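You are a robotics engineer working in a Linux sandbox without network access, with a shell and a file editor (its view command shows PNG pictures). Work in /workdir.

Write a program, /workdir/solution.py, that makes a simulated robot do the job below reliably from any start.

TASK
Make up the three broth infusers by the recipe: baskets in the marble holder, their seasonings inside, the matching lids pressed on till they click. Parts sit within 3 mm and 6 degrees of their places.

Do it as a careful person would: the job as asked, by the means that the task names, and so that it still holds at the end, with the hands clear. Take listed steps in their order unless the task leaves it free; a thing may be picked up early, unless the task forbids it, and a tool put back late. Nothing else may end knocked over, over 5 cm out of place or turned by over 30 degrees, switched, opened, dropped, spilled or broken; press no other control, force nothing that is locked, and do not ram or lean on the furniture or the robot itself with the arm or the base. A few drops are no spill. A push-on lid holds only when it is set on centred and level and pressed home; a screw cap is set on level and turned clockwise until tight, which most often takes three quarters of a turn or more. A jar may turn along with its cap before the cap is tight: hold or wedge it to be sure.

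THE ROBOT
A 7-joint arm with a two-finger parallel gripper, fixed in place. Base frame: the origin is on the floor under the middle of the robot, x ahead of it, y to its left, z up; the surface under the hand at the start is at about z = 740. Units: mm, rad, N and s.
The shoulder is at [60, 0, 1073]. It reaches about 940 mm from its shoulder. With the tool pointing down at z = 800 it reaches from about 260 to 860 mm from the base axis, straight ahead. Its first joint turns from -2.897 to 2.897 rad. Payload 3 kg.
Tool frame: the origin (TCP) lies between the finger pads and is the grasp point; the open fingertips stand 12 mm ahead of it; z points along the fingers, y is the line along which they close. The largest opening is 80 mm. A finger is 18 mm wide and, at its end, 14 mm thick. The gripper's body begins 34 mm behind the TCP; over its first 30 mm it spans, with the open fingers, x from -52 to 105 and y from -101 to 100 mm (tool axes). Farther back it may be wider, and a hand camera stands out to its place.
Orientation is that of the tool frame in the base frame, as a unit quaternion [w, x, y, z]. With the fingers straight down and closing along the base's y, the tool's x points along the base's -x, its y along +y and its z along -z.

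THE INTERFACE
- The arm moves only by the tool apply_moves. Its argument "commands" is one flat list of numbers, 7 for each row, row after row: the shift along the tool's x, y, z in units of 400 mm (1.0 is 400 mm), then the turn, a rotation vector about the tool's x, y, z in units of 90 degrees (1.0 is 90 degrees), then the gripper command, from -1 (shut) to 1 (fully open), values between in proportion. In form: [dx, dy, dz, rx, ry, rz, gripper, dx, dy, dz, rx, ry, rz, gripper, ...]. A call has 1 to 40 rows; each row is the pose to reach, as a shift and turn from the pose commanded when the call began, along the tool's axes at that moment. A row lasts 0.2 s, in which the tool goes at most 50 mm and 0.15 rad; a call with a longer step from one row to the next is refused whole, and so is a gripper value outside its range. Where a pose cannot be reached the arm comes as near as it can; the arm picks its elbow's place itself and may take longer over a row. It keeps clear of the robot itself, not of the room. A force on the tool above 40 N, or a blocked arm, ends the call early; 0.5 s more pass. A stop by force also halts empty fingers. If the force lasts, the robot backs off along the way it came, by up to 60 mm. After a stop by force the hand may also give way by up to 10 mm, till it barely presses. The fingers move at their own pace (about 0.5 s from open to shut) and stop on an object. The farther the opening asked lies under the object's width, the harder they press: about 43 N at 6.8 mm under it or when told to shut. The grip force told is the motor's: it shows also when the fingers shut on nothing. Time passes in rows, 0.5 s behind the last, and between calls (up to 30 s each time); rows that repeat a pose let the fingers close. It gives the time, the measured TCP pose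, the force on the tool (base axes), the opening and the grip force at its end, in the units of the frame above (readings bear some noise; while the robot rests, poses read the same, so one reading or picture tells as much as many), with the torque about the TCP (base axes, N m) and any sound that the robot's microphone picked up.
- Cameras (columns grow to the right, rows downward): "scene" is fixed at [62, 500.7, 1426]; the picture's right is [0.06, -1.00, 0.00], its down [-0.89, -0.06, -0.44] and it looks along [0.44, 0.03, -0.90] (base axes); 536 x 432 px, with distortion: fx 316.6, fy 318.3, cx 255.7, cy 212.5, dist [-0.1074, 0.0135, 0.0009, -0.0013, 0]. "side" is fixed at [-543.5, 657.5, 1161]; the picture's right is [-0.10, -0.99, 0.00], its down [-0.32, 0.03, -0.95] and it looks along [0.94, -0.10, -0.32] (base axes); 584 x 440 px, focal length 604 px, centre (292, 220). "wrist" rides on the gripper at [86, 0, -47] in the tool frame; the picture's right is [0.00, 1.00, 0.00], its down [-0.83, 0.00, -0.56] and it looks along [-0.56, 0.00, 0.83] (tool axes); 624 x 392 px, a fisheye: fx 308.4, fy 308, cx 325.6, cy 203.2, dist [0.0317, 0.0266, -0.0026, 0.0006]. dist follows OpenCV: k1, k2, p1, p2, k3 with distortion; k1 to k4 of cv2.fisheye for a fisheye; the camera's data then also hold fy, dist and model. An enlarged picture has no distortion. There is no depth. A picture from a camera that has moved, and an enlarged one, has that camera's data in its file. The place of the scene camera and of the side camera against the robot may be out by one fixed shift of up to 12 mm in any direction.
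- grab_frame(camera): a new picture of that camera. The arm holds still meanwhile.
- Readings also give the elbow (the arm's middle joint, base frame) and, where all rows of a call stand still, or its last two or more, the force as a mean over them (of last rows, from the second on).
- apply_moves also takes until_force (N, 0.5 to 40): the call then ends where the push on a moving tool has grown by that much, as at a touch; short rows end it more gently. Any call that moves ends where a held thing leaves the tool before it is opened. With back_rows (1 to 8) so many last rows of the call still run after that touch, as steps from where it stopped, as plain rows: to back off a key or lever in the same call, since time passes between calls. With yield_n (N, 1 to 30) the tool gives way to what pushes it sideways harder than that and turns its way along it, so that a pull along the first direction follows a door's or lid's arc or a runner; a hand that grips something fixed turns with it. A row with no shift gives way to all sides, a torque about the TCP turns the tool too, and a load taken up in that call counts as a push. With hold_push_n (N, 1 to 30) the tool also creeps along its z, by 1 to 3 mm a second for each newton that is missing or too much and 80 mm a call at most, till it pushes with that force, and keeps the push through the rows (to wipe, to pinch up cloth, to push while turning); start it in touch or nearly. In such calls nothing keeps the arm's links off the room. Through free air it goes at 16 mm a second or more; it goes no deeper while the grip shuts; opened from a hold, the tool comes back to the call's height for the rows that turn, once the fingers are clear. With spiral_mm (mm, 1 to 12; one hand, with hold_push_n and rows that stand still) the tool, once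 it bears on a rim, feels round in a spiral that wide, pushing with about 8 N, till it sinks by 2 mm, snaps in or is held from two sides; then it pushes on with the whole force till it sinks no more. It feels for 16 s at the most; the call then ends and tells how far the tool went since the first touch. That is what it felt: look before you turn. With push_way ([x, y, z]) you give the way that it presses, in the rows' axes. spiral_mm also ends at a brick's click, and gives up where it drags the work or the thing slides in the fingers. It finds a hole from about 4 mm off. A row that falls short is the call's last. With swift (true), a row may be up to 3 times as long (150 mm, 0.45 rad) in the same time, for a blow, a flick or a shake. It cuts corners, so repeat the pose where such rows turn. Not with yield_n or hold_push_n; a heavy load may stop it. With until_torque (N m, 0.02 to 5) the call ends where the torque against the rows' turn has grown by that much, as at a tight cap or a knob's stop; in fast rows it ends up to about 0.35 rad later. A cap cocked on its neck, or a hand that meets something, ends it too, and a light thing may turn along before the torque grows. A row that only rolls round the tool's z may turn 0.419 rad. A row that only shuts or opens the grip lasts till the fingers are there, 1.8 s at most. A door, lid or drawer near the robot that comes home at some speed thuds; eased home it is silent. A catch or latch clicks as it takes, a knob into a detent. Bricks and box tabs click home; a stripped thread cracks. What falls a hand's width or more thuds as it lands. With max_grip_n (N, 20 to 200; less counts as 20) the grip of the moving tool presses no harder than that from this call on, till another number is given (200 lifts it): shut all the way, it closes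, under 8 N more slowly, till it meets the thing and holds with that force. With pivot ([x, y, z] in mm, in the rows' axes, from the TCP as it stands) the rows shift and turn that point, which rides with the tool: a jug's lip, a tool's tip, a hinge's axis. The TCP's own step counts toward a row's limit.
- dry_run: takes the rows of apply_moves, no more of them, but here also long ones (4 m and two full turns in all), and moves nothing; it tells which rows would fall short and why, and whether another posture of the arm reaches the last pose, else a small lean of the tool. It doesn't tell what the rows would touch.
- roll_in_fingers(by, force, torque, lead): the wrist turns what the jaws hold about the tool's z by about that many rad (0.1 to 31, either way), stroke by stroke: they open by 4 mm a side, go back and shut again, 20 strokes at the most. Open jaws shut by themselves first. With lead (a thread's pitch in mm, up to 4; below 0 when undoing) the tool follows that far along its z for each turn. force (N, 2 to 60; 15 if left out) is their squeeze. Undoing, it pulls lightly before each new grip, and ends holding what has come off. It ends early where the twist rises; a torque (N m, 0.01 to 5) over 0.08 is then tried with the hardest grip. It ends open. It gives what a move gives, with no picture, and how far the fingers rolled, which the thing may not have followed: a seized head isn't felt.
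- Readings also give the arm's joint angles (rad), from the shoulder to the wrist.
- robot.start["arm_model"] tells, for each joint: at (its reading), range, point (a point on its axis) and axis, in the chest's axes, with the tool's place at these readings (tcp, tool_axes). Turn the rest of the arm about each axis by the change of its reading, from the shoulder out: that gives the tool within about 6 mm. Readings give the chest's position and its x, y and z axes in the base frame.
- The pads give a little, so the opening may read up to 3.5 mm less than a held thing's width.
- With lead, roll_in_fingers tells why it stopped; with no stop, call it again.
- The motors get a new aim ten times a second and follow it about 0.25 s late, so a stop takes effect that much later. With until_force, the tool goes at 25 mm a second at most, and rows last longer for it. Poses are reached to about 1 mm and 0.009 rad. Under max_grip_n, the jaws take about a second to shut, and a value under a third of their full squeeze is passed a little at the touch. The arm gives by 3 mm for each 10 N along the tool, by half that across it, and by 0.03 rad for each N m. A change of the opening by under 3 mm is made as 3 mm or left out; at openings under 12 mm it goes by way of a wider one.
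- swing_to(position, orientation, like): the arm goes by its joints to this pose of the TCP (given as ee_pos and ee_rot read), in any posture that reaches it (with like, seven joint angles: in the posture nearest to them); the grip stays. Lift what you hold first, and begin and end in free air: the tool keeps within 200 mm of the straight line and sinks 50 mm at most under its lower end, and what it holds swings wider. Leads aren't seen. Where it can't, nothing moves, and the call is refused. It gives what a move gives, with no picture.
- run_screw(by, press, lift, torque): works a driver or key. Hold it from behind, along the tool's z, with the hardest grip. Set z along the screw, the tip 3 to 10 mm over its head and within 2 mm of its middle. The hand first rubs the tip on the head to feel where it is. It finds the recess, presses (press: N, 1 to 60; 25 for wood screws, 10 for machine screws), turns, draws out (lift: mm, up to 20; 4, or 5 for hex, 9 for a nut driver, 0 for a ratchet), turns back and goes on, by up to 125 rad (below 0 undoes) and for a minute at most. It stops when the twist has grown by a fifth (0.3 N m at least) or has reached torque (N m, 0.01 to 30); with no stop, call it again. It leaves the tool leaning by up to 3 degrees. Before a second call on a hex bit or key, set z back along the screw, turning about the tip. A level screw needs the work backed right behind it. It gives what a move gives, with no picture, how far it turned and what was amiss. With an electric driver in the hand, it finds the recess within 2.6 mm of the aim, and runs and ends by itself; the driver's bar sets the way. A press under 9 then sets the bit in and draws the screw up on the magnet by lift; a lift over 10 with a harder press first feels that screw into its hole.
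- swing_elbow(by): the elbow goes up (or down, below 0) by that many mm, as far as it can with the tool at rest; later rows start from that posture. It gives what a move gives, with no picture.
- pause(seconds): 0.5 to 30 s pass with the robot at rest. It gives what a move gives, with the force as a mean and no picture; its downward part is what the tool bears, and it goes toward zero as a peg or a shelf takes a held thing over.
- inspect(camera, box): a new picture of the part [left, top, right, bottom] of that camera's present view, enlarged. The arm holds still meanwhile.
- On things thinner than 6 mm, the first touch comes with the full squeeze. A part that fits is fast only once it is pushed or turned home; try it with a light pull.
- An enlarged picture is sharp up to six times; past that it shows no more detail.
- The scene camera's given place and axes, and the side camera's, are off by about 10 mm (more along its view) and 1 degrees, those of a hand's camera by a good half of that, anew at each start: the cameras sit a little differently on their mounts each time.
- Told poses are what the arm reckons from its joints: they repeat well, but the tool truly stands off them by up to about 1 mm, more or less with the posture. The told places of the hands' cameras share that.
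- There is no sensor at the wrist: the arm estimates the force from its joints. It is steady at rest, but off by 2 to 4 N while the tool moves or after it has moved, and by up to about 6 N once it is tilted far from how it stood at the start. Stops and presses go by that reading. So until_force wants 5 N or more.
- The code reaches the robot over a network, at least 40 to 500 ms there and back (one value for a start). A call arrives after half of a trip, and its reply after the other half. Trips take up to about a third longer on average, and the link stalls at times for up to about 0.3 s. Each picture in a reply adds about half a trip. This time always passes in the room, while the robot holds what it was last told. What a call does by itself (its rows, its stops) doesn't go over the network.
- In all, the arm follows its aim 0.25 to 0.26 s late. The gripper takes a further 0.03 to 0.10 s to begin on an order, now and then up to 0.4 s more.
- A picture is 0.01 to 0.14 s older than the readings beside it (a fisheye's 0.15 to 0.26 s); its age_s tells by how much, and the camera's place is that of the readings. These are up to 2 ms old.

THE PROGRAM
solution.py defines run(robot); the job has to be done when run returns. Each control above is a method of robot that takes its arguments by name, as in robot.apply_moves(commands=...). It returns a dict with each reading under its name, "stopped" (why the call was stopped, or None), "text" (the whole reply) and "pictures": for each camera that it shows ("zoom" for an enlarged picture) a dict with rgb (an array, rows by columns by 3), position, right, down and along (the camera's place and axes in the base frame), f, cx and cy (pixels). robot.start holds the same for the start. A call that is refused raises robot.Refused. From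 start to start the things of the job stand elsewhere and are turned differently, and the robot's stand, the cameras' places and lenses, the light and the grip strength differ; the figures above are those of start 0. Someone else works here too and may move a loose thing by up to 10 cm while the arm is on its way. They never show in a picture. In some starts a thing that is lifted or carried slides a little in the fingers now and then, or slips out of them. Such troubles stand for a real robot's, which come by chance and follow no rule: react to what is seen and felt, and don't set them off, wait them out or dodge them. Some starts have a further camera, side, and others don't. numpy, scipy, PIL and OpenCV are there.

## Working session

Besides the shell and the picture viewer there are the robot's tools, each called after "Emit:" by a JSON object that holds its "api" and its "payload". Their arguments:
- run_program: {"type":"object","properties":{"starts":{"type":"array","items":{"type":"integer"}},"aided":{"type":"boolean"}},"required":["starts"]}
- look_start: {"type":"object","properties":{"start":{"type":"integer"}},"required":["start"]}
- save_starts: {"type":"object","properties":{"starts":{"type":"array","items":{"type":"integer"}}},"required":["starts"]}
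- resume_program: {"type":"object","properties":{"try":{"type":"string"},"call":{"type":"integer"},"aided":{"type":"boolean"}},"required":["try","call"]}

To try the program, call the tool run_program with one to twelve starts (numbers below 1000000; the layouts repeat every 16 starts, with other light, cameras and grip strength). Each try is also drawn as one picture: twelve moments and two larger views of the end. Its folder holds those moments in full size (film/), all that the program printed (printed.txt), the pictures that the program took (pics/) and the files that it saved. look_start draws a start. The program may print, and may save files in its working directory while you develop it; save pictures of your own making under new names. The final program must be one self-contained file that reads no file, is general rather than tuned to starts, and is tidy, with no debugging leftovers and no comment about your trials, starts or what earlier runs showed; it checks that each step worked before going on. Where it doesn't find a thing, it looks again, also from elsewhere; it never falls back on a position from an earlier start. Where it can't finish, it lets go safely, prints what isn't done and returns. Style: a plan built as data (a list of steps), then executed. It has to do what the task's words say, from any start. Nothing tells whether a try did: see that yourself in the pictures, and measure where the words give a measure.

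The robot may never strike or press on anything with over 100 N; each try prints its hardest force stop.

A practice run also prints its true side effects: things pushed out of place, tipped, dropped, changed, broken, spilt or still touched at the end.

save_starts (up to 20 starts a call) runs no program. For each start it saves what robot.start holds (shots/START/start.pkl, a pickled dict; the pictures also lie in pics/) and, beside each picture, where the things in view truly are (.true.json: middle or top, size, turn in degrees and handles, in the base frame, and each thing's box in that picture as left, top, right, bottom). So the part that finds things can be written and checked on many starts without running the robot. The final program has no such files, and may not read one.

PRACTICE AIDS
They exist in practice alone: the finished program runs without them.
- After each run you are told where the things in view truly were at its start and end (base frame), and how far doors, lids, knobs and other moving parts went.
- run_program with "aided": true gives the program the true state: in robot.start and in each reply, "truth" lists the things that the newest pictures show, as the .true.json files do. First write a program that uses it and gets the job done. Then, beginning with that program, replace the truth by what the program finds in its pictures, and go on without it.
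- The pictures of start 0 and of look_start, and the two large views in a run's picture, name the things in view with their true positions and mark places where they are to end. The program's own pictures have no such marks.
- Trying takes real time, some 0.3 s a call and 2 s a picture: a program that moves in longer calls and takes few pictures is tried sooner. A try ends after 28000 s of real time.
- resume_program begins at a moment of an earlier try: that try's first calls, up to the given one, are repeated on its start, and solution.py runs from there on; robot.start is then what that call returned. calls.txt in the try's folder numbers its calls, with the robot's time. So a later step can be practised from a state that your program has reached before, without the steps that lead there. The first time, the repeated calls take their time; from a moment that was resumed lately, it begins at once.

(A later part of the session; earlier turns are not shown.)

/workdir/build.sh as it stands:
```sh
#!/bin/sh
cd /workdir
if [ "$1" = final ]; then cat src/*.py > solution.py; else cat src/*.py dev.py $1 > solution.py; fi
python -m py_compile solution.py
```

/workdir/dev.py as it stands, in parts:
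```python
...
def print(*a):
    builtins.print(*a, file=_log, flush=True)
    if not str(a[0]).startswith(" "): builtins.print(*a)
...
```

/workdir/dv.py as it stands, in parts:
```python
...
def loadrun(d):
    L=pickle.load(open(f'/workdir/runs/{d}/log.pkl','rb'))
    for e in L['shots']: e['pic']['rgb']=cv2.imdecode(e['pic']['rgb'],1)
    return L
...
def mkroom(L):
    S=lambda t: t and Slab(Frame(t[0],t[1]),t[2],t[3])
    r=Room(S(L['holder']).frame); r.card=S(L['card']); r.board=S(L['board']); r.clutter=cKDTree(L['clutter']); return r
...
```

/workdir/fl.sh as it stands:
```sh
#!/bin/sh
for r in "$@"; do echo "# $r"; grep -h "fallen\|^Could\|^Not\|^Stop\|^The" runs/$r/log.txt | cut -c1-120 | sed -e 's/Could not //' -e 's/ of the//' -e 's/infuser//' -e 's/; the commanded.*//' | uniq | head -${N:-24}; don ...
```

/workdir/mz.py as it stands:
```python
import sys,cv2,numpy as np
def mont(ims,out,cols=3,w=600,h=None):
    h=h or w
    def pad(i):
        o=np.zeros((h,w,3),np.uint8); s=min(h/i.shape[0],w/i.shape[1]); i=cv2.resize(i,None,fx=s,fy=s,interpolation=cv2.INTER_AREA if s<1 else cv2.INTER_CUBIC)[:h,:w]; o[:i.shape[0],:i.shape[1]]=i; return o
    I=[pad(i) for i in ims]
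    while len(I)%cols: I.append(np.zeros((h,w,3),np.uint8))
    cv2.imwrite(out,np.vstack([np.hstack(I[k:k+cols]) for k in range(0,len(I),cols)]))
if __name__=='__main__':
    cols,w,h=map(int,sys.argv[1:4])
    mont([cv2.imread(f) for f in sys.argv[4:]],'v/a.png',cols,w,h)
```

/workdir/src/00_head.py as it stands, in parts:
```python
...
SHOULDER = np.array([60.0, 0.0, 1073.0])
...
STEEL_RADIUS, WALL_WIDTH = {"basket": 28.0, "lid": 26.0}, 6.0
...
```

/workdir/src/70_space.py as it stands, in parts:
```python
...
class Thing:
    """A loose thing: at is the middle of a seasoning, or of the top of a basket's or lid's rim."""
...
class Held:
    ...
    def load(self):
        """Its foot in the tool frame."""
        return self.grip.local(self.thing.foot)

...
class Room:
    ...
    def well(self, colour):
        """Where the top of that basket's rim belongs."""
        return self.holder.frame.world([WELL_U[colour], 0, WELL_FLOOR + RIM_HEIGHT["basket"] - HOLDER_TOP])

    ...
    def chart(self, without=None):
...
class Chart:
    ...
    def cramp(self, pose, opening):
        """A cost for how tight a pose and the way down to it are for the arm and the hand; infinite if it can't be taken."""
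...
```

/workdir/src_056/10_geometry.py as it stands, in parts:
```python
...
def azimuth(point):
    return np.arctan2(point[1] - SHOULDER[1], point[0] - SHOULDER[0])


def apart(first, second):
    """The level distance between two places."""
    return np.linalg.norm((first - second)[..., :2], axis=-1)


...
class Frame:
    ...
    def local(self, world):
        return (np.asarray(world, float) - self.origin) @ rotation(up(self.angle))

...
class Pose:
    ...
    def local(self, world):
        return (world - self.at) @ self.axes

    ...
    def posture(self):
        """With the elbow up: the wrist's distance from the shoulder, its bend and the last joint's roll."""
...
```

Emit:
{"api": "run_program", "payload": {"starts": [16,17,18,19,21,22,23,24]}}

```text
start 16: the program ran to its end; ended at 527 s after 284 calls; force stops 0; side effects: none; picture: runs/060_start16/film.png
truly, at the start (base frame, mm): yellow infuser basket middle [595.0, 444.0, 767.0], turned -42.0 degrees; bouillon cube middle [227.0, 835.0, 759.0], turned -78.0 degrees; ginger chunk middle [205.0, 753.0, 760.0], turned -65.0 degrees; lime chunk middle [184.0, 671.0, 761.0], turned -52.0 degrees; spring onion chunk middle [72.0, 744.0, 760.0], turned -39.0 degrees; red infuser basket middle [674.0, 529.0, 767.0], turned -40.0 degrees; bouillon cube middle [257.0, 783.0, 759.0], turned -76.0 degrees; small peeled clove middle [123.0, 774.0, 760.0], turned -63.0 degrees; lemongrass chunk middle [132.0, 641.0, 759.0], turned -50.0 degrees; red cherry pepper middle [236.0, 701.0, 760.0], turned -37.0 degrees; green infuser basket middle [412.0, 410.0, 767.0], turned -74.0 degrees; bouillon cube middle [288.0, 732.0, 759.0], turned -74.0 degrees; carrot chunk middle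 [154.0, 723.0, 759.0], turned -61.0 degrees; mushroom cap middle [102.0, 692.0, 760.0], turned -48.0 degrees; small shallot middle [175.0, 805.0, 760.0], turned -85.0 degrees; yellow infuser lid middle [761.0, 466.0, 755.0], turned -21.0 degrees
truly, at the end (base frame, mm): yellow infuser basket middle [370.0, 656.0, 777.0], turned -39.0 degrees; bouillon cube middle [381.0, 654.0, 761.0], turned -149.0 degrees; ginger chunk middle [365.0, 657.0, 776.0], turned -118.0 degrees; lime chunk middle [366.0, 670.0, 760.0], turned 74.0 degrees; spring onion chunk middle [362.0, 640.0, 764.0], turned -56.0 degrees; red infuser basket middle [436.0, 592.0, 777.0], turned -40.0 degrees; bouillon cube middle [447.0, 592.0, 761.0], turned -48.0 degrees; small peeled clove middle [431.0, 610.0, 763.0], turned -180.0 degrees; lemongrass chunk middle [425.0, 591.0, 761.0], turned -124.0 degrees; red cherry pepper middle [440.0, 575.0, 764.0], turned 9.0 degrees; green infuser basket middle [501.0, 526.0, 777.0], turned -73.0 degrees; bouillon cube middle [514.0, 530.0, 761.0], turned -62.0 degrees; carrot chunk middle [499.0, 541.0, 764.0], turned -153.0 degrees; mushroom cap middle [507.0, 511.0, 762.0], turned 135.0 degrees; small shallot middle [484.0, 526.0, 761.0], turned -126.0 degrees; yellow infuser lid middle [370.0, 656.0, 813.0], turned -21.0 degrees

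start 17: the program ran to its end; ended at 556 s after 282 calls; force stops 0; side effects: none; picture: runs/060_start17/film.png
truly, at the start (base frame, mm): yellow infuser basket middle [722.0, -82.0, 767.0], turned -88.0 degrees; bouillon cube middle [768.0, 485.0, 759.0], turned -104.0 degrees; ginger chunk middle [712.0, 422.0, 760.0], turned -91.0 degrees; lime chunk middle [657.0, 358.0, 761.0], turned -78.0 degrees; spring onion chunk middle [589.0, 474.0, 760.0], turned -65.0 degrees; red infuser basket middle [896.0, -90.0, 767.0], turned -75.0 degrees; bouillon cube middle [772.0, 426.0, 759.0], turned -102.0 degrees; small peeled clove middle [649.0, 478.0, 760.0], turned -89.0 degrees; lemongrass chunk middle [596.0, 354.0, 759.0], turned -76.0 degrees; red cherry pepper middle [716.0, 362.0, 760.0], turned -63.0 degrees; green infuser basket middle [545.0, -81.0, 767.0], turned -114.0 degrees; bouillon cube middle [776.0, 366.0, 759.0], turned -100.0 degrees; carrot chunk middle [652.0, 418.0, 759.0], turned -87.0 degrees; mushroom cap middle [593.0, 414.0, 760.0], turned -74.0 degrees; small shallot middle [709.0, 482.0, 760.0], turned -111.0 degrees; yellow infuser lid middle [838.0, -185.0, 755.0], turned -111.0 degrees
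truly, at the end (base frame, mm): yellow infuser basket middle [727.0, 202.0, 777.0], turned -88.0 degrees; bouillon cube middle [734.0, 195.0, 761.0], turned -83.0 degrees; ginger chunk middle [737.0, 213.0, 765.0], turned 169.0 degrees; lime chunk middle [720.0, 212.0, 763.0], turned -84.0 degrees; spring onion chunk middle [711.0, 194.0, 764.0], turned -91.0 degrees; red infuser basket middle [726.0, 110.0, 777.0], turned -120.0 degrees; bouillon cube middle [732.0, 96.0, 761.0], turned 178.0 degrees; small peeled clove middle [730.0, 128.0, 761.0], turned 174.0 degrees; lemongrass chunk middle [739.0, 114.0, 761.0], turned -166.0 degrees; red cherry pepper middle [709.0, 114.0, 762.0], turned 114.0 degrees; green infuser basket middle [726.0, 18.0, 777.0], turned -114.0 degrees; bouillon cube middle [733.0, 9.0, 761.0], turned -115.0 degrees; carrot chunk middle [737.0, 26.0, 774.0], turned -84.0 degrees; mushroom cap middle [711.0, 15.0, 763.0], turned -61.0 degrees; small shallot middle [725.0, 29.0, 762.0], turned -78.0 degrees; yellow infuser lid middle [727.0, 202.0, 813.0], turned -111.0 degrees

start 18: the program ran to its end; ended at 616 s after 308 calls; force stops 0; side effects: none; picture: runs/060_start18/film.png
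truly, at the start (base frame, mm): yellow infuser basket middle [723.0, -107.0, 767.0], turned -96.0 degrees; bouillon cube middle [765.0, 444.0, 759.0], turned -120.0 degrees; ginger chunk middle [694.0, 398.0, 760.0], turned -107.0 degrees; lime chunk middle [623.0, 351.0, 761.0], turned -94.0 degrees; spring onion chunk middle [589.0, 481.0, 760.0], turned -81.0 degrees; red infuser basket middle [917.0, -81.0, 767.0], turned -112.0 degrees; bouillon cube middle [752.0, 385.0, 759.0], turned -118.0 degrees; small peeled clove middle [647.0, 468.0, 760.0], turned -105.0 degrees; lemongrass chunk middle [564.0, 364.0, 759.0], turned -92.0 degrees; red cherry pepper middle [681.0, 339.0, 760.0], turned -79.0 degrees; green infuser basket middle [528.0, -55.0, 767.0], turned -95.0 degrees; bouillon cube middle [740.0, 326.0, 759.0], turned -116.0 degrees; carrot chunk middle [635.0, 410.0, 759.0], turned -103.0 degrees; mushroom cap middle [576.0, 422.0, 760.0], turned -90.0 degrees; small shallot middle [706.0, 456.0, 760.0], turned -127.0 degrees; yellow infuser lid middle [888.0, -169.0, 755.0], turned -87.0 degrees
truly, at the end (base frame, mm): yellow infuser basket middle [726.0, 203.0, 777.0], turned -85.0 degrees; bouillon cube middle [731.0, 195.0, 761.0], turned -180.0 degrees; ginger chunk middle [733.0, 190.0, 776.0], turned -172.0 degrees; lime chunk middle [729.0, 216.0, 759.0], turned 50.0 degrees; spring onion chunk middle [714.0, 195.0, 764.0], turned -80.0 degrees; red infuser basket middle [727.0, 110.0, 777.0], turned -7.0 degrees; bouillon cube middle [734.0, 103.0, 761.0], turned -92.0 degrees; small peeled clove middle [734.0, 118.0, 783.0], turned -178.0 degrees; lemongrass chunk middle [735.0, 120.0, 764.0], turned 116.0 degrees; red cherry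 pepper middle [711.0, 118.0, 762.0], turned 100.0 degrees; green infuser basket middle [727.0, 19.0, 777.0], turned -94.0 degrees; bouillon cube middle [734.0, 11.0, 761.0], turned -121.0 degrees; carrot chunk middle [738.0, 26.0, 775.0], turned -95.0 degrees; mushroom cap middle [714.0, 8.0, 764.0], turned 62.0 degrees; small shallot middle [726.0, 33.0, 762.0], turned -64.0 degrees; yellow infuser lid middle [726.0, 203.0, 813.0], turned -94.0 degrees
Could not seat the basket of the green infuser: stopped in row 4: the held thing left the tool; the commanded pose is now the measured one.
Could not seat the basket of the green infuser: stopped in row 5: the held thing left the tool; the commanded pose is now the measured one.

start 19: the program ran to its end; ended at 564 s after 285 calls; force stops 0; side effects: none; picture: runs/060_start19/film.png
truly, at the start (base frame, mm): yellow infuser basket middle [578.0, 454.0, 767.0], turned -47.0 degrees; bouillon cube middle [221.0, 836.0, 759.0], turned -69.0 degrees; ginger chunk middle [212.0, 752.0, 760.0], turned -56.0 degrees; lime chunk middle [203.0, 667.0, 761.0], turned -43.0 degrees; spring onion chunk middle [81.0, 723.0, 760.0], turned -30.0 degrees; red infuser basket middle [654.0, 502.0, 767.0], turned -58.0 degrees; bouillon cube middle [259.0, 789.0, 759.0], turned -67.0 degrees; small peeled clove middle [128.0, 761.0, 760.0], turned -54.0 degrees; lemongrass chunk middle [156.0, 630.0, 759.0], turned -41.0 degrees; red cherry pepper middle [249.0, 704.0, 760.0], turned -28.0 degrees; green infuser basket middle [410.0, 317.0, 767.0], turned -21.0 degrees; bouillon cube middle [296.0, 742.0, 759.0], turned -65.0 degrees; carrot chunk middle [165.0, 714.0, 759.0], turned -52.0 degrees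; mushroom cap middle [118.0, 676.0, 760.0], turned -39.0 degrees; small shallot middle [174.0, 798.0, 760.0], turned -76.0 degrees; yellow infuser lid middle [756.0, 463.0, 755.0], turned -26.0 degrees
truly, at the end (base frame, mm): yellow infuser basket middle [370.0, 657.0, 777.0], turned -38.0 degrees; bouillon cube middle [380.0, 659.0, 761.0], turned -147.0 degrees; ginger chunk middle [368.0, 673.0, 763.0], turned 129.0 degrees; lime chunk middle [355.0, 659.0, 763.0], turned -150.0 degrees; spring onion chunk middle [363.0, 640.0, 764.0], turned -56.0 degrees; red infuser basket middle [436.0, 591.0, 777.0], turned -60.0 degrees; bouillon cube middle [446.0, 591.0, 761.0], turned -50.0 degrees; small peeled clove middle [443.0, 587.0, 776.0], turned -158.0 degrees; lemongrass chunk middle [434.0, 609.0, 765.0], turned 14.0 degrees; red cherry pepper middle [421.0, 584.0, 762.0], turned 159.0 degrees; green infuser basket middle [501.0, 527.0, 777.0], turned -36.0 degrees; bouillon cube middle [517.0, 528.0, 761.0], turned -59.0 degrees; carrot chunk middle [504.0, 540.0, 764.0], turned -62.0 degrees; mushroom cap middle [484.0, 534.0, 764.0], turned 70.0 degrees; small shallot middle [499.0, 516.0, 763.0], turned -138.0 degrees; yellow infuser lid middle [370.0, 657.0, 813.0], turned -23.0 degrees

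start 21: the program ran to its end; ended at 600 s after 308 calls; force stops 0; side effects: none; picture: runs/060_start21/film.png
truly, at the start (base frame, mm): yellow infuser basket middle [561.0, 446.0, 767.0], turned -43.0 degrees; bouillon cube middle [186.0, 835.0, 759.0], turned -59.0 degrees; ginger chunk middle [192.0, 750.0, 760.0], turned -46.0 degrees; lime chunk middle [198.0, 666.0, 761.0], turned -33.0 degrees; spring onion chunk middle [68.0, 699.0, 760.0], turned -20.0 degrees; red infuser basket middle [651.0, 503.0, 767.0], turned -19.0 degrees; bouillon cube middle [231.0, 796.0, 759.0], turned -57.0 degrees; small peeled clove middle [108.0, 744.0, 760.0], turned -44.0 degrees; lemongrass chunk middle [159.0, 620.0, 759.0], turned -31.0 degrees; red cherry pepper middle [238.0, 711.0, 760.0], turned -18.0 degrees; green infuser basket middle [454.0, 385.0, 767.0], turned -16.0 degrees; bouillon cube middle [277.0, 756.0, 759.0], turned -55.0 degrees; carrot chunk middle [153.0, 705.0, 759.0], turned -42.0 degrees; mushroom cap middle [114.0, 660.0, 760.0], turned -29.0 degrees; small shallot middle [147.0, 789.0, 760.0], turned -66.0 degrees; yellow infuser lid middle [775.0, 513.0, 755.0], turned -64.0 degrees
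truly, at the end (base frame, mm): yellow infuser basket middle [370.0, 656.0, 777.0], turned -42.0 degrees; bouillon cube middle [384.0, 657.0, 761.0], turned -84.0 degrees; ginger chunk middle [370.0, 671.0, 777.0], turned -123.0 degrees; lime chunk middle [367.0, 670.0, 759.0], turned -4.0 degrees; spring onion chunk middle [362.0, 641.0, 764.0], turned -82.0 degrees; red infuser basket middle [435.0, 591.0, 777.0], turned -18.0 degrees; bouillon cube middle [445.0, 591.0, 761.0], turned -53.0 degrees; small peeled clove middle [443.0, 608.0, 766.0], turned -137.0 degrees; lemongrass chunk middle [423.0, 600.0, 765.0], turned 28.0 degrees; red cherry pepper middle [419.0, 582.0, 762.0], turned 153.0 degrees; green infuser basket middle [501.0, 526.0, 777.0], turned 2.0 degrees; bouillon cube middle [514.0, 526.0, 761.0], turned -67.0 degrees; carrot chunk middle [503.0, 540.0, 773.0], turned -34.0 degrees; mushroom cap middle [496.0, 512.0, 766.0], turned 7.0 degrees; small shallot middle [492.0, 531.0, 762.0], turned -42.0 degrees; yellow infuser lid middle [370.0, 656.0, 813.0], turned -79.0 degrees
Could not seat the basket of the green infuser: stopped in row 7: the held thing left the tool; the commanded pose is now the measured one.

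start 22: the program ran to its end; ended at 573 s after 281 calls; force stops 0; side effects: none; picture: runs/060_start22/film.png
truly, at the start (base frame, mm): yellow infuser basket middle [581.0, 429.0, 767.0], turned -56.0 degrees; bouillon cube middle [222.0, 834.0, 759.0], turned -64.0 degrees; ginger chunk middle [221.0, 749.0, 760.0], turned -51.0 degrees; lime chunk middle [220.0, 664.0, 761.0], turned -38.0 degrees; spring onion chunk middle [93.0, 709.0, 760.0], turned -25.0 degrees; red infuser basket middle [660.0, 528.0, 767.0], turned -35.0 degrees; bouillon cube middle [264.0, 791.0, 759.0], turned -62.0 degrees; small peeled clove middle [136.0, 751.0, 760.0], turned -49.0 degrees; lemongrass chunk middle [176.0, 623.0, 759.0], turned -36.0 degrees; red cherry pepper middle [263.0, 706.0, 760.0], turned -23.0 degrees; green infuser basket middle [383.0, 414.0, 767.0], turned -50.0 degrees; bouillon cube middle [306.0, 748.0, 759.0], turned -60.0 degrees; carrot chunk middle [178.0, 707.0, 759.0], turned -47.0 degrees; mushroom cap middle [135.0, 666.0, 760.0], turned -34.0 degrees; small shallot middle [179.0, 792.0, 760.0], turned -71.0 degrees; yellow infuser lid middle [768.0, 494.0, 755.0], turned -35.0 degrees
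truly, at the end (base frame, mm): yellow infuser basket middle [371.0, 657.0, 777.0], turned -47.0 degrees; bouillon cube middle [388.0, 661.0, 761.0], turned -164.0 degrees; ginger chunk middle [373.0, 656.0, 766.0], turned -75.0 degrees; lime chunk middle [364.0, 669.0, 759.0], turned 38.0 degrees; spring onion chunk middle [363.0, 640.0, 764.0], turned -59.0 degrees; red infuser basket middle [436.0, 592.0, 777.0], turned -33.0 degrees; bouillon cube middle [449.0, 593.0, 761.0], turned -53.0 degrees; small peeled clove middle [441.0, 577.0, 762.0], turned 153.0 degrees; lemongrass chunk middle [434.0, 608.0, 765.0], turned 25.0 degrees; red cherry pepper middle [419.0, 585.0, 761.0], turned 142.0 degrees; green infuser basket middle [501.0, 526.0, 777.0], turned -64.0 degrees; bouillon cube middle [514.0, 525.0, 761.0], turned -69.0 degrees; carrot chunk middle [504.0, 540.0, 772.0], turned -37.0 degrees; mushroom cap middle [490.0, 512.0, 764.0], turned -39.0 degrees; small shallot middle [494.0, 529.0, 762.0], turned -57.0 degrees; yellow infuser lid middle [371.0, 657.0, 813.0], turned -28.0 degrees

start 23: the program ran to its end; ended at 569 s after 282 calls; force stops 0; side effects: none; picture: runs/060_start23/film.png
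truly, at the start (base frame, mm): yellow infuser basket middle [585.0, 428.0, 767.0], turned -44.0 degrees; bouillon cube middle [221.0, 829.0, 759.0], turned -69.0 degrees; ginger chunk middle [212.0, 745.0, 760.0], turned -56.0 degrees; lime chunk middle [204.0, 660.0, 761.0], turned -43.0 degrees; spring onion chunk middle [81.0, 715.0, 760.0], turned -30.0 degrees; red infuser basket middle [681.0, 537.0, 767.0], turned -35.0 degrees; bouillon cube middle [259.0, 782.0, 759.0], turned -67.0 degrees; small peeled clove middle [128.0, 753.0, 760.0], turned -54.0 degrees; lemongrass chunk middle [157.0, 622.0, 759.0], turned -41.0 degrees; red cherry pepper middle [250.0, 698.0, 760.0], turned -28.0 degrees; green infuser basket middle [433.0, 318.0, 767.0], turned -39.0 degrees; bouillon cube middle [297.0, 736.0, 759.0], turned -65.0 degrees; carrot chunk middle [166.0, 706.0, 759.0], turned -52.0 degrees; mushroom cap middle [119.0, 669.0, 760.0], turned -39.0 degrees; small shallot middle [174.0, 791.0, 760.0], turned -76.0 degrees; yellow infuser lid middle [739.0, 471.0, 755.0], turned -42.0 degrees
truly, at the end (base frame, mm): yellow infuser basket middle [370.0, 657.0, 777.0], turned -42.0 degrees; bouillon cube middle [380.0, 653.0, 761.0], turned -145.0 degrees; ginger chunk middle [374.0, 675.0, 763.0], turned 155.0 degrees; lime chunk middle [360.0, 665.0, 763.0], turned -138.0 degrees; spring onion chunk middle [366.0, 639.0, 764.0], turned -41.0 degrees; red infuser basket middle [436.0, 591.0, 777.0], turned -50.0 degrees; bouillon cube middle [448.0, 591.0, 761.0], turned -52.0 degrees; small peeled clove middle [442.0, 605.0, 765.0], turned -118.0 degrees; lemongrass chunk middle [423.0, 600.0, 762.0], turned 63.0 degrees; red cherry pepper middle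 [431.0, 573.0, 764.0], turned -79.0 degrees; green infuser basket middle [501.0, 526.0, 777.0], turned -39.0 degrees; bouillon cube middle [510.0, 525.0, 761.0], turned -144.0 degrees; carrot chunk middle [515.0, 528.0, 779.0], turned -146.0 degrees; mushroom cap middle [501.0, 542.0, 764.0], turned -61.0 degrees; small shallot middle [483.0, 522.0, 761.0], turned -98.0 degrees; yellow infuser lid middle [370.0, 657.0, 813.0], turned -41.0 degrees

start 24: the program ran to its end; ended at 493 s after 277 calls; force stops 0; side effects: none; picture: runs/060_start24/film.png
truly, at the start (base frame, mm): yellow infuser basket middle [584.0, 434.0, 767.0], turned -51.0 degrees; bouillon cube middle [212.0, 840.0, 759.0], turned -59.0 degrees; ginger chunk middle [217.0, 756.0, 760.0], turned -46.0 degrees; lime chunk middle [223.0, 671.0, 761.0], turned -33.0 degrees; spring onion chunk middle [93.0, 705.0, 760.0], turned -20.0 degrees; red infuser basket middle [695.0, 565.0, 767.0], turned -41.0 degrees; bouillon cube middle [257.0, 800.0, 759.0], turned -57.0 degrees; small peeled clove middle [133.0, 750.0, 760.0], turned -44.0 degrees; lemongrass chunk middle [183.0, 626.0, 759.0], turned -31.0 degrees; red cherry pepper middle [262.0, 716.0, 760.0], turned -18.0 degrees; green infuser basket middle [369.0, 379.0, 767.0], turned -49.0 degrees; bouillon cube middle [302.0, 761.0, 759.0], turned -55.0 degrees; carrot chunk middle [178.0, 710.0, 759.0], turned -42.0 degrees; mushroom cap middle [138.0, 665.0, 760.0], turned -29.0 degrees; small shallot middle [172.0, 795.0, 760.0], turned -66.0 degrees; yellow infuser lid middle [756.0, 434.0, 755.0], turned -14.0 degrees
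truly, at the end (base frame, mm): yellow infuser basket middle [370.0, 656.0, 777.0], turned -44.0 degrees; bouillon cube middle [384.0, 659.0, 761.0], turned -177.0 degrees; ginger chunk middle [369.0, 657.0, 773.0], turned -119.0 degrees; lime chunk middle [366.0, 670.0, 759.0], turned 12.0 degrees; spring onion chunk middle [364.0, 638.0, 764.0], turned -51.0 degrees; red infuser basket middle [436.0, 591.0, 777.0], turned -71.0 degrees; bouillon cube middle [448.0, 592.0, 761.0], turned -53.0 degrees; small peeled clove middle [448.0, 591.0, 776.0], turned 84.0 degrees; lemongrass chunk middle [429.0, 605.0, 765.0], turned 30.0 degrees; red cherry pepper middle [422.0, 584.0, 762.0], turned 166.0 degrees; green infuser basket middle [501.0, 527.0, 777.0], turned -49.0 degrees; bouillon cube middle [513.0, 530.0, 761.0], turned -21.0 degrees; carrot chunk middle [493.0, 539.0, 764.0], turned -130.0 degrees; mushroom cap middle [487.0, 520.0, 762.0], turned -30.0 degrees; small shallot middle [507.0, 510.0, 763.0], turned -170.0 degrees; yellow infuser lid middle [370.0, 656.0, 813.0], turned -15.0 degrees
```

```bash
cd /workdir; ./fl.sh 060_start18 060_start21; for r in runs/060_*; do echo $r; grep -h "notice" $r/log.txt | tail -n +4 | grep -v "notice + | - |" | cut -c1-170; done
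```

```text
# 060_start18
seat the basket green : stopped in row 4: the held thing left the tool
seat the basket green : stopped in row 5: the held thing left the tool
# 060_start21
seat the basket green : stopped in row 7: the held thing left the tool
   fallen [488.1 481.1 824.6] [-0.01  0.01] 0.95
runs/060_start16
runs/060_start17
   notice + | - carrot@653,418,760/1.7 | = lime@654,356,760/3.8 lemongrass@596,355,760/2.2 chilli@715,361,760/1.4 | x
   notice + carrot@651,418,760/1.6 | - | = ginger@712,422,760/1.9 chilli@715,360,760/0.8 shallot@708,482,760/0.6 | x
runs/060_start18
   notice + greenbasket@528,-56,795/0.0 | - | = greenlid@717,-210,750/0.2 redlid@627,-170,750/0.0 yellowbasket@722,-107,795/0.0 | x
   notice + greenbasket@581,-32,795/0.0 | - | = greenlid@717,-210,750/0.0 redlid@627,-170,750/0.0 yellowbasket@723,-107,795/0.0 | x
runs/060_start19
   notice + | - carrot@164,715,760/2.2 | = ginger@210,754,760/2.5 lime@201,665,760/3.6 lemongrass@154,630,760/2.3 chilli@248,704,760/1.3 | x
   notice + carrot@163,714,760/1.9 | - | = ginger@211,753,760/2.1 chilli@249,704,760/0.8 shallot@172,800,760/0.8 | x
runs/060_start21
runs/060_start22
runs/060_start23
   notice + carrot@160,710,760/3.1 | - carrot@164,706,760/2.1 | = chilli@250,697,760/1.4 | x
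   notice + carrot@165,706,760/1.5 | - carrot@160,710,760/3.1 | = garlic@127,752,760/1.0 mushroom@120,668,760/1.7 shallot@174,790,760/0.7 | x
runs/060_start24
```

```bash
cd /workdir; for r in runs/05[4-6]_* runs/060_*; do [ -f $r/log.txt ] && grep -H "^Could\|^Stop" $r/log.txt | sed -e 's/runs.//' -e 's/.log.txt//' -e 's/Could not //' -e 's/ of the//' -e 's/infuser//' -e 's/; the commanded.*//' | cut -c1-120 | uniq; done; ls runs | awk -F_ '{print $1}' | uniq -c | tr '\n' ' '; grep -l "Could not add" runs/*/printed.txt | xargs grep -H "Could not add" | cut -c1-170 | uniq | head -30
```

```text
054_start10:seat the basket red : the basket can't be made out from close by.
054_start12:seat the basket red : stopped in row 4: the held thing left the tool
054_start15:seat the basket yellow : stopped in row 14: the held thing left the tool
054_start6:add the spring onion yellow : no room to grip the spring onion.
054_start9:seat the basket red : the basket can't be made out from close by.
055_start10:add the lime yellow : the lime can't be made out from close by.
055_start6:add the spring onion yellow : no room to grip the spring onion.
055_start9:seat the basket red : the basket can't be made out from close by.
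056_start27:press the lid red : stopped in row 1: the held thing left the tool
056_start6:seat the basket red : no room to grip the basket.
056_start9:seat the basket red : stopped in row 5: the held thing left the tool
060_start18:seat the basket green : stopped in row 4: the held thing left the tool
060_start18:seat the basket green : stopped in row 5: the held thing left the tool
060_start21:seat the basket green : stopped in row 7: the held thing left the tool
      1 002       1 003       1 004       1 005      12 006       1 007       1 008       1 009       1 010       1 011       1 012       1 013       1 014       1 015       3 016       4 017       1 018       1 019       1 020       4 021       4 022       1 023       1 024       1 025       1 026       1 027       1 028       1 029       1 030       1 031       1 032       1 033       1 034       1 035       1 036       1 037       1 038       1 039       1 040       1 041       1 042       1 043       1 044       1 045       1 046       1 047       1 048       1 049       4 050       1 051       2 052       3 053      10 054       3 055       8 056       4 057       3 058       3 059       8 060 runs/010_start0/printed.txt:Could not add the cube of the red infuser: the cube is not to be seen.
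runs/016_start0/printed.txt:Could not add the chilli of the red infuser: stopped in row 3: the held thing left the tool; the commanded pose is now the measured one.
runs/016_start1/printed.txt:Could not add the cube of the yellow infuser: no room to grip the cube.
runs/017_start1/printed.txt:Could not add the cube of the yellow infuser: no room to grip the cube.
runs/017_start2/printed.txt:Could not add the chilli of the red infuser: stopped in row 1: the held thing left the tool; the commanded pose is now the measured one.
runs/017_start4/printed.txt:Could not add the chilli of the red infuser: stopped in row 2: the held thing left the tool; the commanded pose is now the measured one.
runs/017_start4/printed.txt:Could not add the garlic of the red infuser: stopped in row 1: the held thing left the tool; the commanded pose is now the measured one.
runs/017_start4/printed.txt:Could not add the mushroom of the green infuser: stopped in row 1: the held thing left the tool; the commanded pose is now the measured one.
runs/021_start13/printed.txt:Could not add the cube of the green infuser: stopped in row 8: the force on the tool changed by as much as was asked; the commanded pose now 
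runs/021_start14/printed.txt:Could not add the cube of the yellow infuser: no room to grip the cube.
runs/022_start13/printed.txt:Could not add the mushroom of the green infuser: stopped in row 1: the held thing left the tool; the commanded pose is now the measured one.
runs/022_start13/printed.txt:Could not add the mushroom of the green infuser: the mushroom is not in the fingers.
runs/054_start6/printed.txt:Could not add the spring onion of the yellow infuser: no room to grip the spring onion.
runs/055_start10/printed.txt:Could not add the lime of the yellow infuser: the lime can't be made out from close by.
runs/055_start6/printed.txt:Could not add the spring onion of the yellow infuser: no room to grip the spring onion.
```

```bash
cd /workdir && cat > x8.py <<'EOF'
# ---- experiment: forced wall pinch; baskets only
PLAN = [s for s in PLAN if s.action == "seat"]
_grips = grips
def grips(thing):
    for held, cost in _grips(thing):
        if held.width == WALL_WIDTH: yield held, cost
EOF
./build.sh x8.py; cat > t48.py <<'EOF'
from dv import *
import sys
L=loadrun('056_start6'); room=mkroom(L)
th=Thing('basket','red',np.array([698.5,615.5,795]))
room.loose=[th,Thing('basket','yellow',np.array([581,429,795.])),Thing('lid','yellow',np.array([768,494,750.]))]
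room.baskets['green']=Thing('basket','green',room.well('green'))
ch=room.chart(without=th)
print('card local',room.card.frame.local(th.at), 'r',apart(th.at,SHOULDER))
for h,cost in grips(th):
    c=ch.cramp(h.grip,h.jaws)
    if c<np.inf: print(f"w{h.width} y{h.grip.yaw-azimuth(h.grip.at):.2f} t{h.grip.tilt:.1f} st{h.grip.posture()[0]:.0f} cramp {c:.1f} cost {cost:.1f}")
EOF
python t48.py | head -20
```

```text
card local [ 83.05 131.85  54.95] r 886.8610375926997
w6.0 y-2.36 t-0.9 st711 cramp 4.8 cost 16.2
w6.0 y-2.36 t-0.8 st712 cramp 4.9 cost 16.0
w6.0 y-2.36 t-0.7 st715 cramp 6.0 cost 15.8
w6.0 y3.19 t-0.6 st715 cramp 9.0 cost 15.5
w6.0 y0.05 t0.6 st715 cramp 9.0 cost 18.5
w6.0 y0.78 t0.7 st715 cramp 3.0 cost 18.8
w6.0 y0.18 t0.7 st714 cramp 3.0 cost 18.8
w6.0 y0.78 t0.8 st712 cramp 8.9 cost 19.0
```

Emit:
{"api": "run_program", "payload": {"starts": [2,8]}}

```text
start 2: the program ran to its end; ended at 155 s after 69 calls; force stops 0; side effects: none; picture: runs/061_start2/film.png
truly, at the start (base frame, mm): yellow infuser basket middle [723.0, -107.0, 767.0], turned -96.0 degrees; bouillon cube middle [765.0, 444.0, 759.0], turned -120.0 degrees; ginger chunk middle [694.0, 398.0, 760.0], turned -107.0 degrees; lime chunk middle [623.0, 351.0, 761.0], turned -94.0 degrees; spring onion chunk middle [589.0, 481.0, 760.0], turned -81.0 degrees; red infuser basket middle [917.0, -81.0, 767.0], turned -112.0 degrees; bouillon cube middle [752.0, 385.0, 759.0], turned -118.0 degrees; small peeled clove middle [647.0, 468.0, 760.0], turned -105.0 degrees; lemongrass chunk middle [564.0, 364.0, 759.0], turned -92.0 degrees; red cherry pepper middle [681.0, 339.0, 760.0], turned -79.0 degrees; green infuser basket middle [528.0, -55.0, 767.0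], turned -95.0 degrees; bouillon cube middle [740.0, 326.0, 759.0], turned -116.0 degrees; carrot chunk middle [635.0, 410.0, 759.0], turned -103.0 degrees; mushroom cap middle [576.0, 422.0, 760.0], turned -90.0 degrees; small shallot middle [706.0, 456.0, 760.0], turned -127.0 degrees; yellow infuser lid middle [888.0, -169.0, 755.0], turned -87.0 degrees
truly, at the end (base frame, mm): yellow infuser basket middle [726.0, 202.0, 777.0], turned -97.0 degrees; bouillon cube middle [765.0, 444.0, 759.0], turned -120.0 degrees; ginger chunk middle [694.0, 398.0, 760.0], turned -107.0 degrees; lime chunk middle [623.0, 351.0, 761.0], turned -94.0 degrees; spring onion chunk middle [589.0, 481.0, 760.0], turned -81.0 degrees; red infuser basket middle [726.0, 109.0, 777.0], turned -6.0 degrees; bouillon cube middle [752.0, 385.0, 759.0], turned -118.0 degrees; small peeled clove middle [647.0, 468.0, 760.0], turned -105.0 degrees; lemongrass chunk middle [564.0, 364.0, 759.0], turned -92.0 degrees; red cherry pepper middle [681.0, 339.0, 760.0], turned -79.0 degrees; green infuser basket middle [726.0, 17.0, 777.0], turned -93.0 degrees; bouillon cube middle [740.0, 326.0, 759.0], turned -116.0 degrees; carrot chunk middle [635.0, 410.0, 759.0], turned -103.0 degrees; mushroom cap middle [576.0, 422.0, 760.0], turned -90.0 degrees; small shallot middle [706.0, 456.0, 760.0], turned -127.0 degrees; yellow infuser lid middle [888.0, -169.0, 755.0], turned -87.0 degrees

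start 8: the program ran to its end; ended at 151 s after 67 calls; force stops 0; side effects: none; picture: runs/061_start8/film.png
truly, at the start (base frame, mm): yellow infuser basket middle [584.0, 434.0, 767.0], turned -51.0 degrees; bouillon cube middle [212.0, 840.0, 759.0], turned -59.0 degrees; ginger chunk middle [217.0, 756.0, 760.0], turned -46.0 degrees; lime chunk middle [223.0, 671.0, 761.0], turned -33.0 degrees; spring onion chunk middle [93.0, 705.0, 760.0], turned -20.0 degrees; red infuser basket middle [695.0, 565.0, 767.0], turned -41.0 degrees; bouillon cube middle [257.0, 800.0, 759.0], turned -57.0 degrees; small peeled clove middle [133.0, 750.0, 760.0], turned -44.0 degrees; lemongrass chunk middle [183.0, 626.0, 759.0], turned -31.0 degrees; red cherry pepper middle [262.0, 716.0, 760.0], turned -18.0 degrees; green infuser basket middle [369.0, 379.0, 767.0], turned -49.0 degrees; bouillon cube middle [302.0, 761.0, 759.0], turned -55.0 degrees; carrot chunk middle [178.0, 710.0, 759.0], turned -42.0 degrees; mushroom cap middle [138.0, 665.0, 760.0], turned -29.0 degrees; small shallot middle [172.0, 795.0, 760.0], turned -66.0 degrees; yellow infuser lid middle [756.0, 434.0, 755.0], turned -14.0 degrees
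truly, at the end (base frame, mm): yellow infuser basket middle [370.0, 656.0, 777.0], turned -49.0 degrees; bouillon cube middle [212.0, 840.0, 759.0], turned -59.0 degrees; ginger chunk middle [217.0, 756.0, 760.0], turned -46.0 degrees; lime chunk middle [223.0, 671.0, 761.0], turned -33.0 degrees; spring onion chunk middle [93.0, 705.0, 760.0], turned -20.0 degrees; red infuser basket middle [436.0, 591.0, 777.0], turned -73.0 degrees; bouillon cube middle [257.0, 800.0, 759.0], turned -57.0 degrees; small peeled clove middle [133.0, 750.0, 760.0], turned -44.0 degrees; lemongrass chunk middle [183.0, 626.0, 759.0], turned -31.0 degrees; red cherry pepper middle [262.0, 716.0, 760.0], turned -18.0 degrees; green infuser basket middle [500.0, 525.0, 777.0], turned -48.0 degrees; bouillon cube middle [302.0, 761.0, 759.0], turned -55.0 degrees; carrot chunk middle [178.0, 710.0, 759.0], turned -42.0 degrees; mushroom cap middle [138.0, 665.0, 760.0], turned -29.0 degrees; small shallot middle [172.0, 795.0, 760.0], turned -66.0 degrees; yellow infuser lid middle [756.0, 434.0, 755.0], turned -14.0 degrees
```

```bash
cd /workdir && for r in 061_start2 061_start8; do grep -h "held\|seat dz\|basket \[\|j0 .*'\|Could" runs/$r/log.txt | cut -c1-150; grep " j0 " runs/$r/log.txt | sed -e 's/.*\(y[-0-9.]* l[0-9.]* o[0-9.]* g[0-9]*\).*/\1/' | tr '\n' ';'; echo; done
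```

```text
   held [0.3 1.4 0.6] [-0.2 -1.7  0. ] 0.65
  34 t68 10 {'until_force': 8.0} j0 [730.   45.  817.1] err [ 0.   0.4 18.3] y2.94 l0.01 o3.6 g40 [-2.  0.  0.] [-0.1  0.7  0.2  1.7 -0.2  0.7 -2.8] s
   seat dz [-2.  -0.5 -0.4]
   basket [92.6 -1.1 36.2] 0.96
  50 t122 10 {'until_force': 8.0} j0 [711.3  87.2 801.5] err [0.2 0.3 2.7] y2.35 l0.60 o4.4 g40 [-0. -1.  3.] [-0.2  1.   0.4  1.2  0.   1.4 -2.4] sto
   seat dz [ 0.2  0.3 -0.3]
   basket [ 0.4 -0.9 36.1] 0.96
   held [1.1 1.2 0.3] [-1.1 -1.4  0. ] 0.64
   seat dz [ 0.  -0.1 -0. ]
   basket [-91.5  -0.5  36. ] 0.98
y3.07 l0.01 o3.6 g40;y3.06 l0.00 o3.6 g40;y2.94 l0.01 o3.6 g40;y2.95 l0.01 o3.6 g41;y2.94 l0.01 o3.6 g40;y3.00 l0.01 o3.6 g40;y0.73 l0.60 o4.4 g40;y0.72 l0.60 o4.4 g39;y2.12 l0.50 o4.4 g40;y2.35 l0.60 o4.4 g40;y2.35 l0.60 o4.4 g40;y2.35 l0.60 o4.4 g40;y2.61 l0.00 o3.6 g40;y2.61 l0.00 o3.6 g40;y2.17 l0.00 o3.6 g40;y2.17 l0.00 o3.6 g40;y2.17 l0.00 o3.6 g40;
   held [-0.9  1.3 -0.7] [ 0.  -0.1  0. ] 0.68
   seat dz [-0.3  0.1 -0.7]
   basket [92.5 -0.7 35.8] 0.95
   held [-0.6  1.3 -0.6] [ 0.2 -0.6  0. ] 0.85
   seat dz [-0.2  0.3 -0.5]
   basket [ 0.1  0.  35.6] 0.97
   held [ 0.7  2.1 -0.6] [ 0.5 -1.2  0. ] 0.69
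  62 t144 10 {'until_force': 8.0} j0 [359.7 680.7 802.9] err [-0.1  0.6  3. ] y2.37 l0.00 o3.5 g37 [ 0. -1.  1.] [ 1.   1.   0.2  1.3 -0.2  0.9 -2.3] 
   seat dz [-0.1  0.6  0. ]
   basket [-92.1  -1.3  35.9] 0.94
y2.86 l0.00 o3.5 g37;y2.84 l0.00 o3.5 g37;y2.88 l0.00 o3.5 g37;y2.89 l0.00 o3.5 g37;y2.89 l0.00 o3.5 g36;y3.30 l0.40 o4.3 g36;y3.29 l0.40 o4.3 g37;y2.50 l0.40 o4.3 g37;y2.49 l0.40 o4.3 g37;y2.50 l0.40 o4.3 g37;y2.80 l0.01 o3.5 g37;y2.80 l0.00 o3.5 g37;y2.38 l0.00 o3.5 g37;y2.38 l0.00 o3.5 g37;y2.37 l0.00 o3.5 g37;
```

View /workdir/runs/060_start22/film.png

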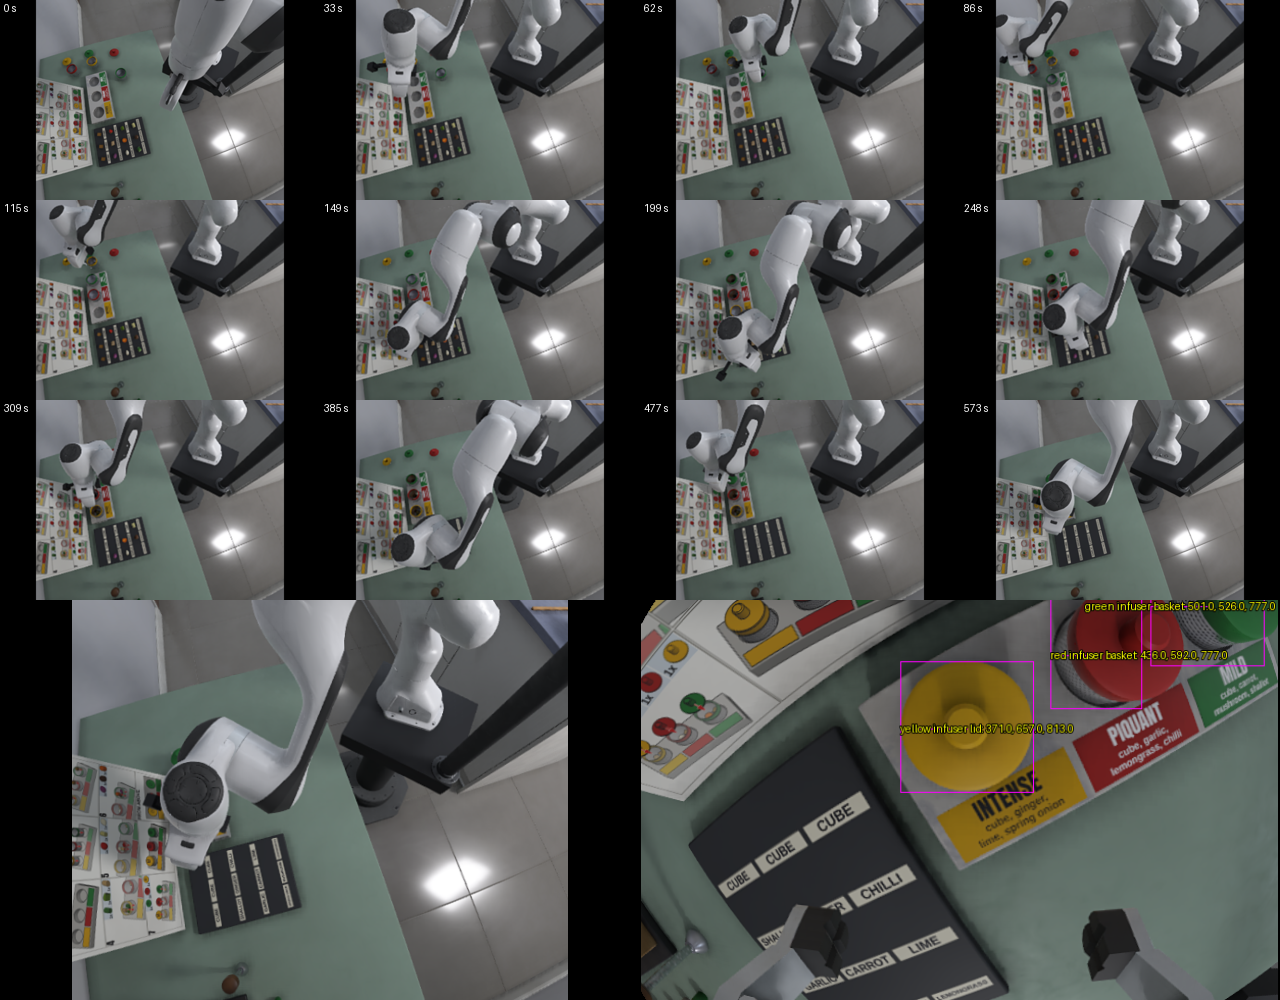

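```bash
cd /workdir && ls start0/pics; cat shots/0/pics/000_scene.true.json | python -c "
import json,sys; d=json.load(sys.stdin); print(d.keys()); print(d['things'][0]); print(d['things'][1]); print({k:v for k,v in d.items() if k!='things'})" | cut -c1-900; ls v | head -30
```

```text
000_scene.json
000_scene.png
000_side.json
000_side.png
000_wrist.json
000_wrist.png
dict_keys(['time_s', 'things'])
{'name': 'yellow infuser basket', 'centre': [595.0, 444.0, 767.0], 'size': [58.0, 58.0, 55.0], 'yaw': -42.0, 'tilt': 0, 'foot_top_z': [740.0, 795.0], 'box': [278, 128, 302, 159]}
{'name': 'bouillon cube', 'centre': [227.0, 835.0, 759.0], 'size': [15.0, 15.0, 15.0], 'yaw': -78.0, 'tilt': 0, 'foot_top_z': [752.0, 767.0], 'box': [104, 267, 113, 276]}
{'time_s': 0.0}
a.png
b.png
m0.png
m1.png
m2.png
m3.png
```

View /workdir/start0/pics/000_scene.png

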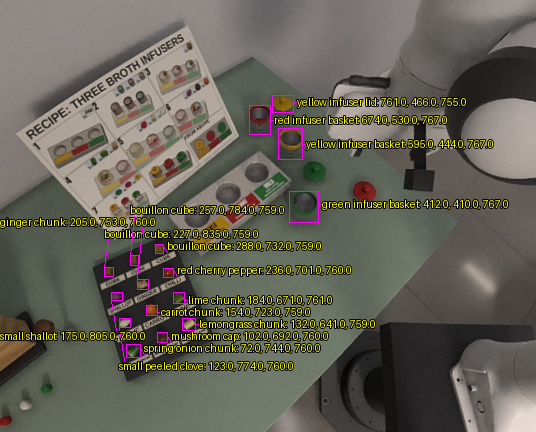

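```bash
cd /workdir && ls runs/00[2-5]*/pics | head -40; ls *.png 2>/dev/null
```

```text
runs/002_start0/pics:
000_scene.json
000_scene.png
000_side.json
000_side.png
000_wrist.json
000_wrist.png
001_zoom.json
001_zoom.png

runs/003_start0/pics:
000_scene.json
000_scene.png
000_side.json
000_side.png
000_wrist.json
000_wrist.png
001_zoom.json
001_zoom.png
002_zoom.json
002_zoom.png
003_zoom.json
003_zoom.png
004_zoom.json
004_zoom.png
005_zoom.json
005_zoom.png
006_zoom.json
006_zoom.png
007_zoom.json
007_zoom.png
008_zoom.json
008_zoom.png
009_zoom.json
009_zoom.png
010_zoom.json
010_zoom.png
011_zoom.json
011_zoom.png
012_zoom.json
```

```bash
cd /workdir && python - <<'EOF'
import cv2,glob
from mz import mont
fs=sorted(glob.glob('runs/003_start0/pics/*zoom.png'))
print(len(fs), [cv2.imread(f).shape[:2] for f in fs][:3])
ims=[cv2.imread(f) for f in fs[:9]]
mont(ims,'v/a.png',3,520,400)
EOF
```

```text
12 [(440, 584), (440, 584), (440, 584)]
```

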